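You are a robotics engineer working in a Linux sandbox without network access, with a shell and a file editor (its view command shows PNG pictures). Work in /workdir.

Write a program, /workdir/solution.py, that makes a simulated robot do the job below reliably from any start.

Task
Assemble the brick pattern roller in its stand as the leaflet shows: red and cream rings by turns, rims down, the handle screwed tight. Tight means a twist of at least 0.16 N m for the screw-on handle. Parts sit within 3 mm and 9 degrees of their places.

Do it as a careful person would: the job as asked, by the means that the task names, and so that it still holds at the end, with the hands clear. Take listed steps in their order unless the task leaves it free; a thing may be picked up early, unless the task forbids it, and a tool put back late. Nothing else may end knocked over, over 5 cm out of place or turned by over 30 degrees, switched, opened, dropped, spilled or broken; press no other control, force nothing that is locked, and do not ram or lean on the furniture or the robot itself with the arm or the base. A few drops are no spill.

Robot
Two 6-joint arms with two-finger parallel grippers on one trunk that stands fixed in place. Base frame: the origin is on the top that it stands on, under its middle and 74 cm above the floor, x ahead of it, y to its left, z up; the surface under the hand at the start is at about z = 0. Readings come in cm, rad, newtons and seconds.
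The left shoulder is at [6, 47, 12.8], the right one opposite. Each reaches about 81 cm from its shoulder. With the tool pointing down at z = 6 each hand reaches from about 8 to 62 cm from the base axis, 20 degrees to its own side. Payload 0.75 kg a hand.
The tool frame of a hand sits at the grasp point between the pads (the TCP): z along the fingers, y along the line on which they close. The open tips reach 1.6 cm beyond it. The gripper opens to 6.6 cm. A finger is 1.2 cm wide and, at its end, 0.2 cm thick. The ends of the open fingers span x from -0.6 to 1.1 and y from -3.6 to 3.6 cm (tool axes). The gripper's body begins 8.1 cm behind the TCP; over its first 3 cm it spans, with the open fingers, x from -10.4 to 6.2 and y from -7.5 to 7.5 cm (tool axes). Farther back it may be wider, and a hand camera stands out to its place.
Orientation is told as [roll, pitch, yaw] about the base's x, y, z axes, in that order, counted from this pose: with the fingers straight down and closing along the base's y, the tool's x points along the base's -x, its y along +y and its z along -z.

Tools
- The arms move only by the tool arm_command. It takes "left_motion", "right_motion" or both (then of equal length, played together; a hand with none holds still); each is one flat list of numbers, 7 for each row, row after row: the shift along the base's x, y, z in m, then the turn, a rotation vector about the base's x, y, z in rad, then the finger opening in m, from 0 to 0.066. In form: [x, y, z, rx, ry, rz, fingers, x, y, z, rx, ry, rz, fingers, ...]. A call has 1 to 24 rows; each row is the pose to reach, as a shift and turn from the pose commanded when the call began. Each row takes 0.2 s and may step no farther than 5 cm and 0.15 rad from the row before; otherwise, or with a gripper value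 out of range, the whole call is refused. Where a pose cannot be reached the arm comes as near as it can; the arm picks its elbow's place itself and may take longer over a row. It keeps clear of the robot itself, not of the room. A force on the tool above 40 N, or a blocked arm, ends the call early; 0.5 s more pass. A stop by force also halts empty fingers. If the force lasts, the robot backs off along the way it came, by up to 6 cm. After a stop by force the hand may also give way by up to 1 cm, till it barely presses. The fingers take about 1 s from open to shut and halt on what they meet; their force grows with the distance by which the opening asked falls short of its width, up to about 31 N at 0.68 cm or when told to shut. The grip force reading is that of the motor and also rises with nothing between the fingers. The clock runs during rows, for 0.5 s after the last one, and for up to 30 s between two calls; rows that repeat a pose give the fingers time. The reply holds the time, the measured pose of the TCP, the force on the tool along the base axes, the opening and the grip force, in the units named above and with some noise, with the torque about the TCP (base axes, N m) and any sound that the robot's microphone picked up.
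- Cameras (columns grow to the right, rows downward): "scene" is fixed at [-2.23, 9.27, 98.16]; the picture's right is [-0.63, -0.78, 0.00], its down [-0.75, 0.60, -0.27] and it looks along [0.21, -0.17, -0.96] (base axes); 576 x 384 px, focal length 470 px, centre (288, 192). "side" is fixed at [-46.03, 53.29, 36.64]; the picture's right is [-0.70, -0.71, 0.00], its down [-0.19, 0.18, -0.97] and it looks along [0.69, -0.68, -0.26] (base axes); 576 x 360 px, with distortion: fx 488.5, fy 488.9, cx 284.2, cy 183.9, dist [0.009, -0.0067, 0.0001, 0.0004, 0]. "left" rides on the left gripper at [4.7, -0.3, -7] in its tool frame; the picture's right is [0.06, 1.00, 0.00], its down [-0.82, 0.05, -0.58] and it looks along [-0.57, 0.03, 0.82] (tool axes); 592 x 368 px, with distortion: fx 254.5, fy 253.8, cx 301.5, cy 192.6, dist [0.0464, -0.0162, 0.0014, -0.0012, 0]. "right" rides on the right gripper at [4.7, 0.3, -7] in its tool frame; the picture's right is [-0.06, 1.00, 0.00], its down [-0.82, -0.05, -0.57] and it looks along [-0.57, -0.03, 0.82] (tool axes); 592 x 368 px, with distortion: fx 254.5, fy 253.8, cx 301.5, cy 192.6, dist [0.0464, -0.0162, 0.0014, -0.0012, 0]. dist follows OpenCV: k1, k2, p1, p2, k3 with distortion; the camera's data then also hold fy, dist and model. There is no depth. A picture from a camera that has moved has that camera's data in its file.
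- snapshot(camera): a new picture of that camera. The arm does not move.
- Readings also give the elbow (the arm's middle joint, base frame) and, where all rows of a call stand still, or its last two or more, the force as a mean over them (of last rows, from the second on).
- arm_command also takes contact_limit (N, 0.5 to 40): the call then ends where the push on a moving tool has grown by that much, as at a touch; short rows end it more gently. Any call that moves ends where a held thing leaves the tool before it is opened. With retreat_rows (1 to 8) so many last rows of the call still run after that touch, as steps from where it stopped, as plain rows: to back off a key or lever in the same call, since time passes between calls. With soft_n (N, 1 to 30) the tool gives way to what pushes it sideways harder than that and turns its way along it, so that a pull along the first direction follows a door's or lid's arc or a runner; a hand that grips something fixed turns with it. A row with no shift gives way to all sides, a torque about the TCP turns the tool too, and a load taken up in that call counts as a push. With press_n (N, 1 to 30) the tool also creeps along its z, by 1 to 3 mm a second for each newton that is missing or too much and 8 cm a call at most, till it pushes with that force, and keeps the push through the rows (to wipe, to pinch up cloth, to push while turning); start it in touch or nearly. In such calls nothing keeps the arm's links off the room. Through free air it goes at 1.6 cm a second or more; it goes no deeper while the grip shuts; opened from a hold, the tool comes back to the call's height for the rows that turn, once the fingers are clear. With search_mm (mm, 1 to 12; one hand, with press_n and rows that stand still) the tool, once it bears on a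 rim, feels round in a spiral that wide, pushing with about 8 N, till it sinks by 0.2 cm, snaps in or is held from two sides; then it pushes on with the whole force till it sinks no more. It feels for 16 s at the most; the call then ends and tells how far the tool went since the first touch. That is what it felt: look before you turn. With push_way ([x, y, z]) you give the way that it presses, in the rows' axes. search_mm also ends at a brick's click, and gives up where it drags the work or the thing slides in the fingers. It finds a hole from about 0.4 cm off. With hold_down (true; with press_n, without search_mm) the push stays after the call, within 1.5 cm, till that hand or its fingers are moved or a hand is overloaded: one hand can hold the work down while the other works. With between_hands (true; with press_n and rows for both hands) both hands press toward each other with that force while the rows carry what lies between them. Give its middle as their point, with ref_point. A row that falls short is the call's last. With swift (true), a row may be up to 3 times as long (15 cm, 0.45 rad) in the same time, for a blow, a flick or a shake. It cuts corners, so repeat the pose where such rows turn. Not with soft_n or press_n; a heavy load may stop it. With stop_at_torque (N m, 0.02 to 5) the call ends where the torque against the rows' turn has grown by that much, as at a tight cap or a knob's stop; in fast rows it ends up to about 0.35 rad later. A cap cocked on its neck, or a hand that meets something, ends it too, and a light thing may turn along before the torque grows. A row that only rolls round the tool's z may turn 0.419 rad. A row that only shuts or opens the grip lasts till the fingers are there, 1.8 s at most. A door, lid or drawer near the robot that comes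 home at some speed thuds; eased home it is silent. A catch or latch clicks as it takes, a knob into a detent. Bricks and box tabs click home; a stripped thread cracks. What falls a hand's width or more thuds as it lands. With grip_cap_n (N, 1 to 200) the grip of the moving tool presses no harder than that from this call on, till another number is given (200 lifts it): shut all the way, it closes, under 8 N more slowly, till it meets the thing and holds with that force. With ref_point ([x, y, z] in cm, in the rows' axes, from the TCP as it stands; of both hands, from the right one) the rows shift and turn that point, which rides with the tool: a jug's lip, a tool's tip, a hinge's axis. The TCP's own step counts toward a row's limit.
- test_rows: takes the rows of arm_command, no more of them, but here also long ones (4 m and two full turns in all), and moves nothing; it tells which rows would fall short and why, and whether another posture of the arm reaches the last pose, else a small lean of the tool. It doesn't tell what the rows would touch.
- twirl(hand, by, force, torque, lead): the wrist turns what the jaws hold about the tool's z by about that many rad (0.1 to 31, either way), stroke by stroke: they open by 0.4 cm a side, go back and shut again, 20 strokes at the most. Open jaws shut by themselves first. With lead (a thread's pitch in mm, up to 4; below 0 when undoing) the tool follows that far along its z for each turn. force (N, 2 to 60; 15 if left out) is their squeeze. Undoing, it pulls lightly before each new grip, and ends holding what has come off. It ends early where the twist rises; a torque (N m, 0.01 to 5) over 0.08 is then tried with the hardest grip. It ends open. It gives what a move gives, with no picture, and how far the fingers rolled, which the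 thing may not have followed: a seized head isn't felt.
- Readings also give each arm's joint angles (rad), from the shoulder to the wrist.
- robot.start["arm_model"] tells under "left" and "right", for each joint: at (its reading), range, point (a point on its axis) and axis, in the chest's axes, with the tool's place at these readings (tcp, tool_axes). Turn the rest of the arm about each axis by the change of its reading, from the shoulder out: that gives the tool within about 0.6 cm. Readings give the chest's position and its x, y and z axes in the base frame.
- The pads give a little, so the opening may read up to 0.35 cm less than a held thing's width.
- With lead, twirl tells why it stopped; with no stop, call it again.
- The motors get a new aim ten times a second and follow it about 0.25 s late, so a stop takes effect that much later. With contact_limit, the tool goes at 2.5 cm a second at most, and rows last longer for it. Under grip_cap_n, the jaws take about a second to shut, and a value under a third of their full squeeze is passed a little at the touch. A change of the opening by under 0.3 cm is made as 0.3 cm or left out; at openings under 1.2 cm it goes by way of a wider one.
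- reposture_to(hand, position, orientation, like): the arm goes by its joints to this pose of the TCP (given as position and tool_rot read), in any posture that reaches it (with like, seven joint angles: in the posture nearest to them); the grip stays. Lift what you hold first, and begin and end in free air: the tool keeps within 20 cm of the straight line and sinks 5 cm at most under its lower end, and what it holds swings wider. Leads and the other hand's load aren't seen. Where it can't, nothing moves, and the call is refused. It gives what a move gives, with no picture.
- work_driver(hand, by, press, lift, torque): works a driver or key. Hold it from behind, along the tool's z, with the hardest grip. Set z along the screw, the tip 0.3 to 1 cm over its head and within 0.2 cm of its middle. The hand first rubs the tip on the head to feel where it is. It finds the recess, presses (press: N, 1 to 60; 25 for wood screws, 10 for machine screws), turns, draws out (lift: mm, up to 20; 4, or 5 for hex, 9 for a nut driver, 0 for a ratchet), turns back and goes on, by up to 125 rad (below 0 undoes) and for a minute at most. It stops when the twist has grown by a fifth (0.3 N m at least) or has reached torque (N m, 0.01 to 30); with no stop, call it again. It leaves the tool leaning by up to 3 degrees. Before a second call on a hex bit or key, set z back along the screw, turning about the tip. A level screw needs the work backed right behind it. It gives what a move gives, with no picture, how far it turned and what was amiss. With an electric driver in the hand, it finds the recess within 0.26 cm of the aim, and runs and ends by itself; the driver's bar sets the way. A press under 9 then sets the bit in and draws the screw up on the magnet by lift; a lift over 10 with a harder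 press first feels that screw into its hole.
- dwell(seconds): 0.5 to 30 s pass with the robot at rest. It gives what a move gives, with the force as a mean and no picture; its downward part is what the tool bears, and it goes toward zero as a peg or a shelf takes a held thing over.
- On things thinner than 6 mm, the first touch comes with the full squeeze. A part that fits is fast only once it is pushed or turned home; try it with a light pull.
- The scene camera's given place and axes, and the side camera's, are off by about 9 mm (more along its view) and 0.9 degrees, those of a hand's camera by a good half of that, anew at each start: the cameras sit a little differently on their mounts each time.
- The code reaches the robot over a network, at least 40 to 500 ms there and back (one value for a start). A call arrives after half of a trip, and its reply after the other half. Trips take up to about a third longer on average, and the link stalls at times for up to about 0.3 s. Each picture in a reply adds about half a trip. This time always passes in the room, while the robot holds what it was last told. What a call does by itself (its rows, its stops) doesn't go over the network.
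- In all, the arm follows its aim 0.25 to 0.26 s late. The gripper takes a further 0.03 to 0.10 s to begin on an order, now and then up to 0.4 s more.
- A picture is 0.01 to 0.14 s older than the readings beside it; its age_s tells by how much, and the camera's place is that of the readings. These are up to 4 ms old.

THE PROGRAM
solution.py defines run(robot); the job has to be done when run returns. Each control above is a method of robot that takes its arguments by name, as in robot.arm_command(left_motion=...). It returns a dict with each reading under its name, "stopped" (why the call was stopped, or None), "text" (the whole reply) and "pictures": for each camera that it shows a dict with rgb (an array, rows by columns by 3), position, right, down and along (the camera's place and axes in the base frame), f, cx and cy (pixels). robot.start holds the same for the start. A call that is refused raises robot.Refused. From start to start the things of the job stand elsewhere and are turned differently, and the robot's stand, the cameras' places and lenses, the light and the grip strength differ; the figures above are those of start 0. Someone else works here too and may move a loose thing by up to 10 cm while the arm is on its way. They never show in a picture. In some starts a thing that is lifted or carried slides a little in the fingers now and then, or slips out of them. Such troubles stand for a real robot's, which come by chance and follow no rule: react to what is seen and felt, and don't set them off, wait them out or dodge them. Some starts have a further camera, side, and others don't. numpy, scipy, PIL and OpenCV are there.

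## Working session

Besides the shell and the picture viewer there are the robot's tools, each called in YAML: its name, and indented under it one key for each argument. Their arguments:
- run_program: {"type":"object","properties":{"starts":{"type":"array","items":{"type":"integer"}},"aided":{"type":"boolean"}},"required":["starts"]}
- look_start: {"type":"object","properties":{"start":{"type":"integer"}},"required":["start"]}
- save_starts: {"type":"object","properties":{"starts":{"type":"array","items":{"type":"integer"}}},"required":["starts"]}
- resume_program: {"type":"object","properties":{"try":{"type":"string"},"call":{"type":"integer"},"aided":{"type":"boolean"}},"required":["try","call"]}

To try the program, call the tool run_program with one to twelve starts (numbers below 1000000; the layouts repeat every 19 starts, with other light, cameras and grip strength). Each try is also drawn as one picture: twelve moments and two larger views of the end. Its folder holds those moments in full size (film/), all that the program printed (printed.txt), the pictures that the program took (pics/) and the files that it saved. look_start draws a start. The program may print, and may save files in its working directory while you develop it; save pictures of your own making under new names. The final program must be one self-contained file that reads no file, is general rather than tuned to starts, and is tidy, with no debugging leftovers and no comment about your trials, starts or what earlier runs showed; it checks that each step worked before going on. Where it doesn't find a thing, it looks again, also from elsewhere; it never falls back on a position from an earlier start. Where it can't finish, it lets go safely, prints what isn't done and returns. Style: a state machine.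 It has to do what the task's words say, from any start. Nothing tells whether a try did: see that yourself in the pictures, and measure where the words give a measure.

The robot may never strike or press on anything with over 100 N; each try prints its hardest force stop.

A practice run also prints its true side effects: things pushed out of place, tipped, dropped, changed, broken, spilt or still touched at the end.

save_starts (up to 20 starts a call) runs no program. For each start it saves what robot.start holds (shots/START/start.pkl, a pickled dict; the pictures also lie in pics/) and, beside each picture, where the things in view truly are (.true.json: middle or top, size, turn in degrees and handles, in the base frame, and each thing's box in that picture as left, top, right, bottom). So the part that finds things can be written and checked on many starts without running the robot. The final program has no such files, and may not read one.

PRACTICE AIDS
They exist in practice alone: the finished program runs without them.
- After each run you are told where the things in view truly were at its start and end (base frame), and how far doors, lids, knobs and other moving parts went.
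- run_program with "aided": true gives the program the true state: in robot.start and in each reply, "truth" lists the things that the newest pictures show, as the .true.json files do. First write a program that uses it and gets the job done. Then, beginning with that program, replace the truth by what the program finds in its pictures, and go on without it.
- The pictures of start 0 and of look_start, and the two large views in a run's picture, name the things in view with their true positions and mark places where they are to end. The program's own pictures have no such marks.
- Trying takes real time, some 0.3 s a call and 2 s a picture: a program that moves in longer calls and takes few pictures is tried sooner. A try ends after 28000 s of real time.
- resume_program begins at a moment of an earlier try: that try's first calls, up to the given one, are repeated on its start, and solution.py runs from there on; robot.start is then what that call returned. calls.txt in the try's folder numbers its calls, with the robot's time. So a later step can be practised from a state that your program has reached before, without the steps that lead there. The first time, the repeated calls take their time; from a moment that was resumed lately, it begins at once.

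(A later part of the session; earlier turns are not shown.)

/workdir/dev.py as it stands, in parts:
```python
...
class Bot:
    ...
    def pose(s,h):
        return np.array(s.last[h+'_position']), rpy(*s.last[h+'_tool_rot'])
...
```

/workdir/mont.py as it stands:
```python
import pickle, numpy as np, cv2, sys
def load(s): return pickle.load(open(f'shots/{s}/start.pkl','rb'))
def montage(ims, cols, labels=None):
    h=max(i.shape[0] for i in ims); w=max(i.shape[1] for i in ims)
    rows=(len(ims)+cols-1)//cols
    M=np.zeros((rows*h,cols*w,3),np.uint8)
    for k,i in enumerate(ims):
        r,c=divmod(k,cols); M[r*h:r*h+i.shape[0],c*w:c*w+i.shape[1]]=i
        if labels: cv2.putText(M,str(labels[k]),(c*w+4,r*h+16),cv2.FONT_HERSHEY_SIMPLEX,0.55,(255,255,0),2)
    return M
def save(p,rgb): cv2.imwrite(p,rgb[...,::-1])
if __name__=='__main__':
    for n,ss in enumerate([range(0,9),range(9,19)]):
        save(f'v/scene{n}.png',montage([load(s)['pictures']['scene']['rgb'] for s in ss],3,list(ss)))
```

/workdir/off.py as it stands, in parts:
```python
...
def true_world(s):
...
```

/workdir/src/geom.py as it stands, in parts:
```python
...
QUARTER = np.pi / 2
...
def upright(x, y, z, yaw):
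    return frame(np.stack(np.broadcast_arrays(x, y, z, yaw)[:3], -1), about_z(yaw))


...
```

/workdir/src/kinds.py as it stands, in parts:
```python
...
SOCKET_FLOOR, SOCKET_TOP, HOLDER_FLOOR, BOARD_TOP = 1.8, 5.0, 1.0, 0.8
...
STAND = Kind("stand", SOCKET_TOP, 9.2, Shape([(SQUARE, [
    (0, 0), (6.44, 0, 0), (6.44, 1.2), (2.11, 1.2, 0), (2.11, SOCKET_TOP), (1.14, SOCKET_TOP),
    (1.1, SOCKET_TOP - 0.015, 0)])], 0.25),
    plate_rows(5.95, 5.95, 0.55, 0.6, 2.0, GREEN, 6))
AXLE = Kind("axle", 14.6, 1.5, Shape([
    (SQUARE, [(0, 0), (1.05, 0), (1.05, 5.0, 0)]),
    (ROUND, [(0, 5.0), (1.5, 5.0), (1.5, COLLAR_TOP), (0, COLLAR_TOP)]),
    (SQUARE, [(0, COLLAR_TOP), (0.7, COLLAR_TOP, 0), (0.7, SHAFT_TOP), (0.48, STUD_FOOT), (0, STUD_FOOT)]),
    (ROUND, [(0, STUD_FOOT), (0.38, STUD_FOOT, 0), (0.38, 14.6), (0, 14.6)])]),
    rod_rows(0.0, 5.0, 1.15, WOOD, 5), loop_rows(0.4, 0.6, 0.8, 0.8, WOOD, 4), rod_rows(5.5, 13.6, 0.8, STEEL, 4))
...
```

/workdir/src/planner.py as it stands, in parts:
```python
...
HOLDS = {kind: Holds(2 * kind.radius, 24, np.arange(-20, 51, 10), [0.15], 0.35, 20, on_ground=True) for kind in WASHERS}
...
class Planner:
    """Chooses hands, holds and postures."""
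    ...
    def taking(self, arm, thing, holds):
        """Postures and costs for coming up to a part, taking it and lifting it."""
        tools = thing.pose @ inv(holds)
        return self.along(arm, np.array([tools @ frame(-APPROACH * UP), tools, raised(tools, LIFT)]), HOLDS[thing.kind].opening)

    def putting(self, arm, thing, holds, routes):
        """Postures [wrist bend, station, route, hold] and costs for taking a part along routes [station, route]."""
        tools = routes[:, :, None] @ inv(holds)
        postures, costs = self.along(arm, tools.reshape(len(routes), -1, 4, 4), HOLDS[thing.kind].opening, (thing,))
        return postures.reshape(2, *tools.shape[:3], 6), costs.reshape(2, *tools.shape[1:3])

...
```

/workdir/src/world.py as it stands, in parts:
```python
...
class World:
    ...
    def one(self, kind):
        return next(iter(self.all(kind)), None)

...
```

View /workdir/v/m.png

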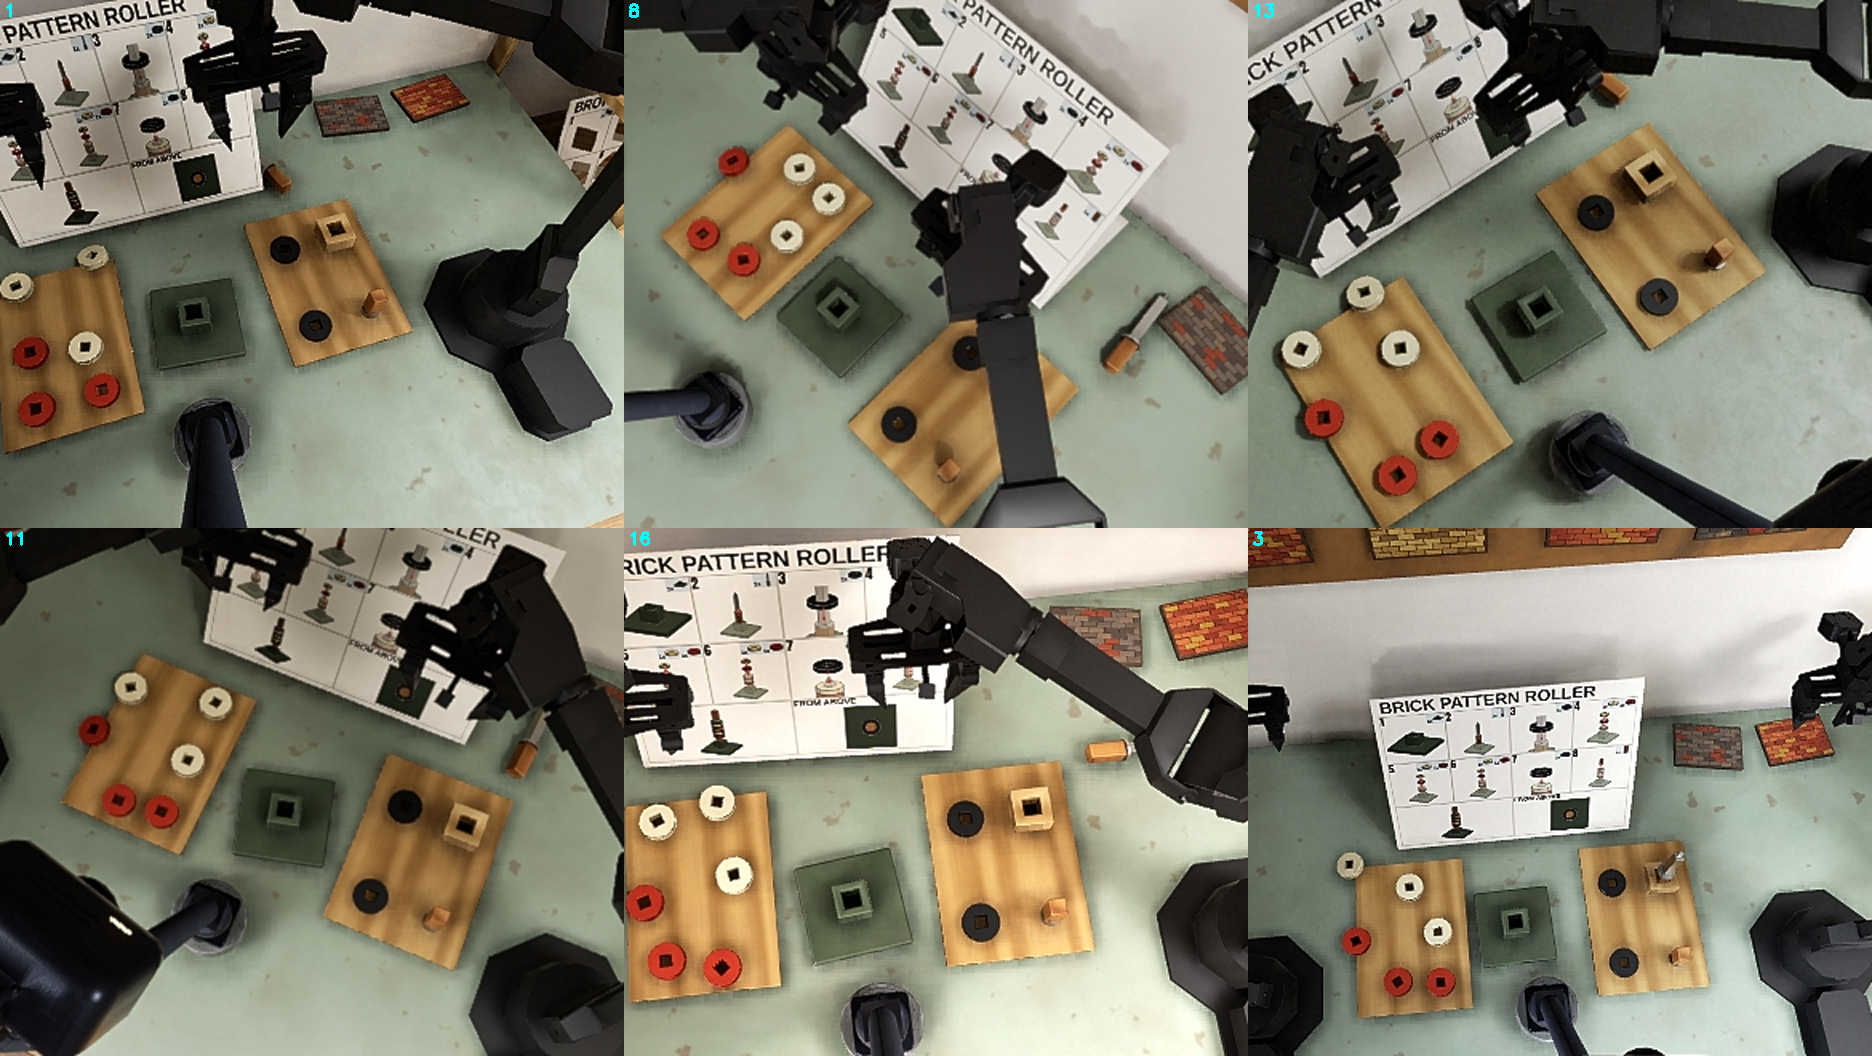

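```bash
cd /workdir; cat > t11.py <<'E'
from off import *
for s in map(int,sys.argv[1:]):
    arms,W=true_world(s); P=Planner(W); S=W.one(STAND); th=W.one(AXLE); H=HOLDS[AXLE]
    routes=np.array([S.pose@upright(0,0,h,np.arange(4)*QUARTER) for h in (SOCKET_TOP+3,SOCKET_FLOOR)])
    leans=np.arange(-90,91,5)
    print('layout',s,'leans',' '.join('%3d'%l for l in leans[::1]))
    for arm in arms:
        t=P.taking(arm,th,H.poses)[1].min(0).reshape(4,len(leans),-1).min(0)
        p=P.putting(arm,th,H.poses,routes)[1].min((0,1)).reshape(4,len(leans),-1).min(0)
        for n,a in(('take',t),('put ',p)):
            for k in range(a.shape[1]):
                if np.isfinite(a[:,k]).any(): print('%5s %s h%d '%(arm.side,n,k),' '.join('%3d'%v if np.isfinite(v) else '  .' for v in a[:,k]))
E
OMP_NUM_THREADS=1 python t11.py 1 8 13 11 4; cat t4.py | head -30
```

```text
layout 1 leans -90 -85 -80 -75 -70 -65 -60 -55 -50 -45 -40 -35 -30 -25 -20 -15 -10  -5   0   5  10  15  20  25  30  35  40  45  50  55  60  65  70  75  80  85  90
 left put  h0    .   .   .   .   2   1   2   2   2   2   2   1   1   1   1   1   1   1   .   2   1   1   1   1   1   1   1   2   2   2   2   1   1   0   0   0   0
 left put  h1    .   .   .   1   1   2   2   2   2   2   1   1   1   1   1   1   1   1   .   2   1   1   1   1   1   1   1   2   2   2   2   1   1   0   0   0   0
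 left put  h2    .   2   1   1   1   2   2   2   2   1   1   1   1   1   1   2   2   2   .   2   1   1   1   1   1   1   1   1   2   2   2   2   1   0   0   0   0
right put  h0    .   .   .   1   0   0   0   0   0   0   0   0   0   0   0   0   1   1   1   1   1   1   0   0   0   0   0   0   0   0   0   1   1   1   0   0   0
right put  h1    .   2   1   0   0   0   0   0   0   0   0   0   0   0   0   0   1   1   1   1   1   1   0   0   0   0   0   0   0   0   0   1   1   1   0   0   0
right put  h2    2   1   1   0   0   0   0   0   0   0   0   0   0   0   0   0   1   1   1   1   1   1   0   0   0   0   0   0   0   0   0   1   1   1   0   0   0
layout 8 leans -90 -85 -80 -75 -70 -65 -60 -55 -50 -45 -40 -35 -30 -25 -20 -15 -10  -5   0   5  10  15  20  25  30  35  40  45  50  55  60  65  70  75  80  85  90
 left put  h0    .   .   .   .   2   2   3   3   3   3   2   1   0   0   1   1   0   0   1   1   0   0   0   0   0   0   1   2   3   3   3   2   1   0   0   0   0
 left put  h1    .   .   .   1   1   2   3   3   3   2   1   0   0   0   1   1   1   1   1   1   0   0   0   0   0   0   1   2   3   3   3   2   1   0   0   0   0
 left put  h2    .   2   1   1   2   3   3   3   3   2   1   0   0   0   1   1   1   1   1   1   0   0   0   0   0   0   0   1   2   3   3   3   2   1   0   0   0
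right take h0    5   5   5   .   .   .   .   .   .   .   .   .   .   .   .   .   .   .   .   .   .   .   .   .   .   .   .   .   .   .   .   .   .   .   .   .   .
right take h1    6   6   .   .   .   .   .   .   .   .   .   .   .   .   .   .   .   .   .   .   .   .   .   .   .   .   .   .   .   .   .   .   .   .   .   .   .
right take h2    7   .   .   .   .   .   .   .   .   .   .   .   .   .   .   .   .   .   .   .   .   .   .   .   .   .   .   .   .   .   .   .   .   .   .   .   .
right put  h0    .   .   .   2   1   1   2   2   1   0   0   0   0   0   0   0   0   0   0   0   0   0   0   0   0   0   0   0   1   2   2   1   0   0   0   0   0
right put  h1    .   .   1   1   1   1   2   2   2   1   0   0   0   0   0   0   0   0   0   0   0   0   0   0   0   0   0   1   2   2   2   1   0   0   0   0   0
right put  h2    .   1   1   1   1   1   2   2   2   1   1   0   0   0   0   0   0   0   0   0   0   0   0   0   0   0   0   1   2   2   2   1   1   0   0   0   0
layout 13 leans -90 -85 -80 -75 -70 -65 -60 -55 -50 -45 -40 -35 -30 -25 -20 -15 -10  -5   0   5  10  15  20  25  30  35  40  45  50  55  60  65  70  75  80  85  90
 left put  h0    .   .   .   2   2   3   4   4   4   3   2   2   1   2   2   2   2   2   .   3   2   1   1   1   1   1   2   3   4   4   4   3   1   0   0   0   0
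 left put  h1    .   .   1   1   2   3   4   4   4   3   2   1   1   2   2   2   2   2   .   4   1   1   1   1   1   1   2   2   3   4   4   3   2   1   0   0   0
 left put  h2    .   1   0   1   2   3   4   4   3   2   2   1   1   2   2   2   2   2   .   .   1   1   1   1   1   1   1   2   3   4   4   3   2   1   0   0   0
right put  h0    .   .   .   1   1   0   0   0   0   0   0   0   0   0   0   0   0   1   1   1   1   0   0   0   0   0   0   0   0   0   0   0   1   0   0   0   0
right put  h1    .   3   2   1   1   0   0   0   0   0   0   0   0   0   0   0   0   1   1   1   1   0   0   0   0   0   0   0   0   0   0   1   1   0   0   0   0
right put  h2    .   1   1   1   1   1   0   0   0   0   0   0   0   0   0   0   0   1   1   1   1   0   0   0   0   0   0   0   0   0   1   1   1   0   0   0   0
layout 11 leans -90 -85 -80 -75 -70 -65 -60 -55 -50 -45 -40 -35 -30 -25 -20 -15 -10  -5   0   5  10  15  20  25  30  35  40  45  50  55  60  65  70  75  80  85  90
 left put  h0    .   .   .   1   0   0   0   0   0   0   0   0   0   0   0   1   1   2   .   2   1   1   1   0   0   0   0   0   0   0   0   1   1   1   1   1   1
 left put  h1    .   2   1   0   0   0   0   0   0   0   0   0   0   0   0   1   1   2   .   2   2   1   1   0   0   0   0   0   0   0   0   1   1   1   1   1   1
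 left put  h2    1   1   1   0   0   0   0   0   0   0   1   1   1   1   1   2   2   3   .   3   3   2   2   1   1   1   1   1   0   0   0   1   1   1   1   1   1
right take h0    3   3   3   3   .   .   .   .   .   .   .   .   .   .   .   .   .   .   .   .   .   .   .   .   .   .   .   .   .   .   .   .   .   .   .   .   3
right take h1    4   3   3   3   .   .   .   .   .   .   .   .   .   .   .   .   .   .   .   .   .   .   .   .   .   .   .   .   .   .   .   .   .   .   .   .   .
right take h2    4   4   4   .   .   .   .   .   .   .   .   .   .   .   .   .   .   .   .   .   .   .   .   .   .   .   .   .   .   .   .   .   .   .   .   .   .
right put  h0    .   .   .   2   1   1   1   1   1   1   0   0   0   0   0   0   1   1   1   1   1   1   0   0   0   0   0   1   1   1   1   1   0   0   0   0   0
right put  h1    .   .   1   1   1   1   1   1   1   1   0   0   0   0   0   0   1   1   1   1   1   1   0   0   0   0   0   0   1   1   1   1   1   0   0   0   0
right put  h2    .   1   1   1   1   1   1   1   0   0   0   0   0   0   0   0   1   1   1   1   1   1   0   0   0   0   0   0   0   1   1   1   1   0   0   0   0
layout 4 leans -90 -85 -80 -75 -70 -65 -60 -55 -50 -45 -40 -35 -30 -25 -20 -15 -10  -5   0   5  10  15  20  25  30  35  40  45  50  55  60  65  70  75  80  85  90
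 left put  h0    .   .   .   .   4   .   .   .   .   4   3   .   .   .   .   .   .   .   .   .   3   1   1   1   1   1   2   3   .   .   .   .   4   2   1   1   1
 left put  h1    .   .   .   4   4   .   .   .   .   4   3   .   .   .   .   .   .   .   .   .   4   2   1   1   1   1   2   3   4   .   .   .   4   3   1   1   1
 left put  h2    .   4   3   4   5   .   .   .   5   3   .   .   .   .   .   .   .   .   .   .   .   2   1   1   1   1   1   2   4   .   .   .   .   3   2   1   1
right take h0    3   2   2   2   2   2   2   2   2   3   .   .   .   .   .   .   .   .   .   .   .   .   .   .   .   .   .   .   .   .   2   1   1   1   2   2   3
right take h1    3   2   2   2   2   2   2   2   2   .   .   .   .   .   .   .   .   .   .   .   .   .   .   .   .   .   .   .   .   .   3   1   1   1   1   2   2
right take h2    3   2   2   2   2   2   2   2   3   .   .   .   .   .   .   .   .   .   .   .   .   .   .   .   .   .   .   .   .   .   .   2   2   2   2   2   2
right put  h0    .   .   .   2   1   1   1   1   1   0   0   0   0   0   0   0   0   0   0   0   0   0   0   0   0   0   0   0   1   1   1   1   1   0   0   0   0
right put  h1    .   .   1   1   1   1   1   1   0   0   0   0   0   0   0   0   0   0   0   0   0   0   0   0   0   0   0   0   1   1   1   1   1   0   0   0   0
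right put  h2    .   1   1   1   1   1   1   1   0   0   0   0   0   0   0   0   0   0   0   0   0   0   0   0   0   0   0   0   0   1   1   1   1   0   0   0   0
from off import *
for run in sys.argv[1:]:
    arms,W,pics,scene=calibrated(run); S=Survey(W)
    W.things=[Thing(KINDS[n],p) for n,p in pickle.load(open(f'v/things_{run}.pkl','rb')) if KINDS[n] not in STEPS]
    T=truth_things(run)
    for kind,nm in ((AXLE,'roller axle'),(HANDLE,'screw-on handle')):
        if nm not in T: continue
        P=true_pose(T[nm][0],kind); t=Thing(kind,P); m=S.refine(nearest(pics,t),t,(.4,.4,.4,.12,.12)); P=t.pose
        ways=S.resting(kind); ends=lambda p:carry(p,[(0,0,0),(0,0,kind.height)])
        D=[norm(ends(w)-ends(P)).sum(1) for w in ways]; k=np.argmin([d.min() for d in D]); way=ways[k]; i=D[k].argmin()
        inner = carry(way, [(0, 0, 3.0)])[:, 0]
        suits, seen = np.sum([(p.free[at] * p.colours[at + (0,)], p.free[at]) for p in pics for at in [p.index(p.project(carry(inv(p.pose), inner)))]], 0)
        ok=suits>.35*seen; sc=np.zeros(len(way)); sc[ok]=kind.pattern.score(pics,way[ok],.7)
        top=peaks(way,sc,5,2.5)
        print(run[-3:],kind.name,'merit %.2f sup %.2f'%(m,t.support),'way',k,'d %.1f'%D[k].min(),'suits %.1f/%d'%(suits[i],seen[i]),'n',ok.sum(),'score true',np.round([kind.pattern.score(pics,P[None],g)[0] for g in (.7,.4)],2),'grid %.2f'%sc[i],'top',[(round(kind.pattern.score(pics,p[None],.7)[0],2),round(norm(ends(p)-ends(P)).sum(),1)) for p in top])
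```

```bash
cd /workdir; python - <<'E'
import cv2,numpy as np,json,glob
from mont import montage
out=[];lab=[]
for r in ('014_start191','014_start198'):
    fs=sorted(glob.glob(f'runs/{r}/pics/*_right.png'))
    for f in fs[3:6]:
        out.append(cv2.imread(f)); lab.append(f[5:])
cv2.imwrite('v/m.png',montage(out,3,lab))
E
```

```text
(no output)
```

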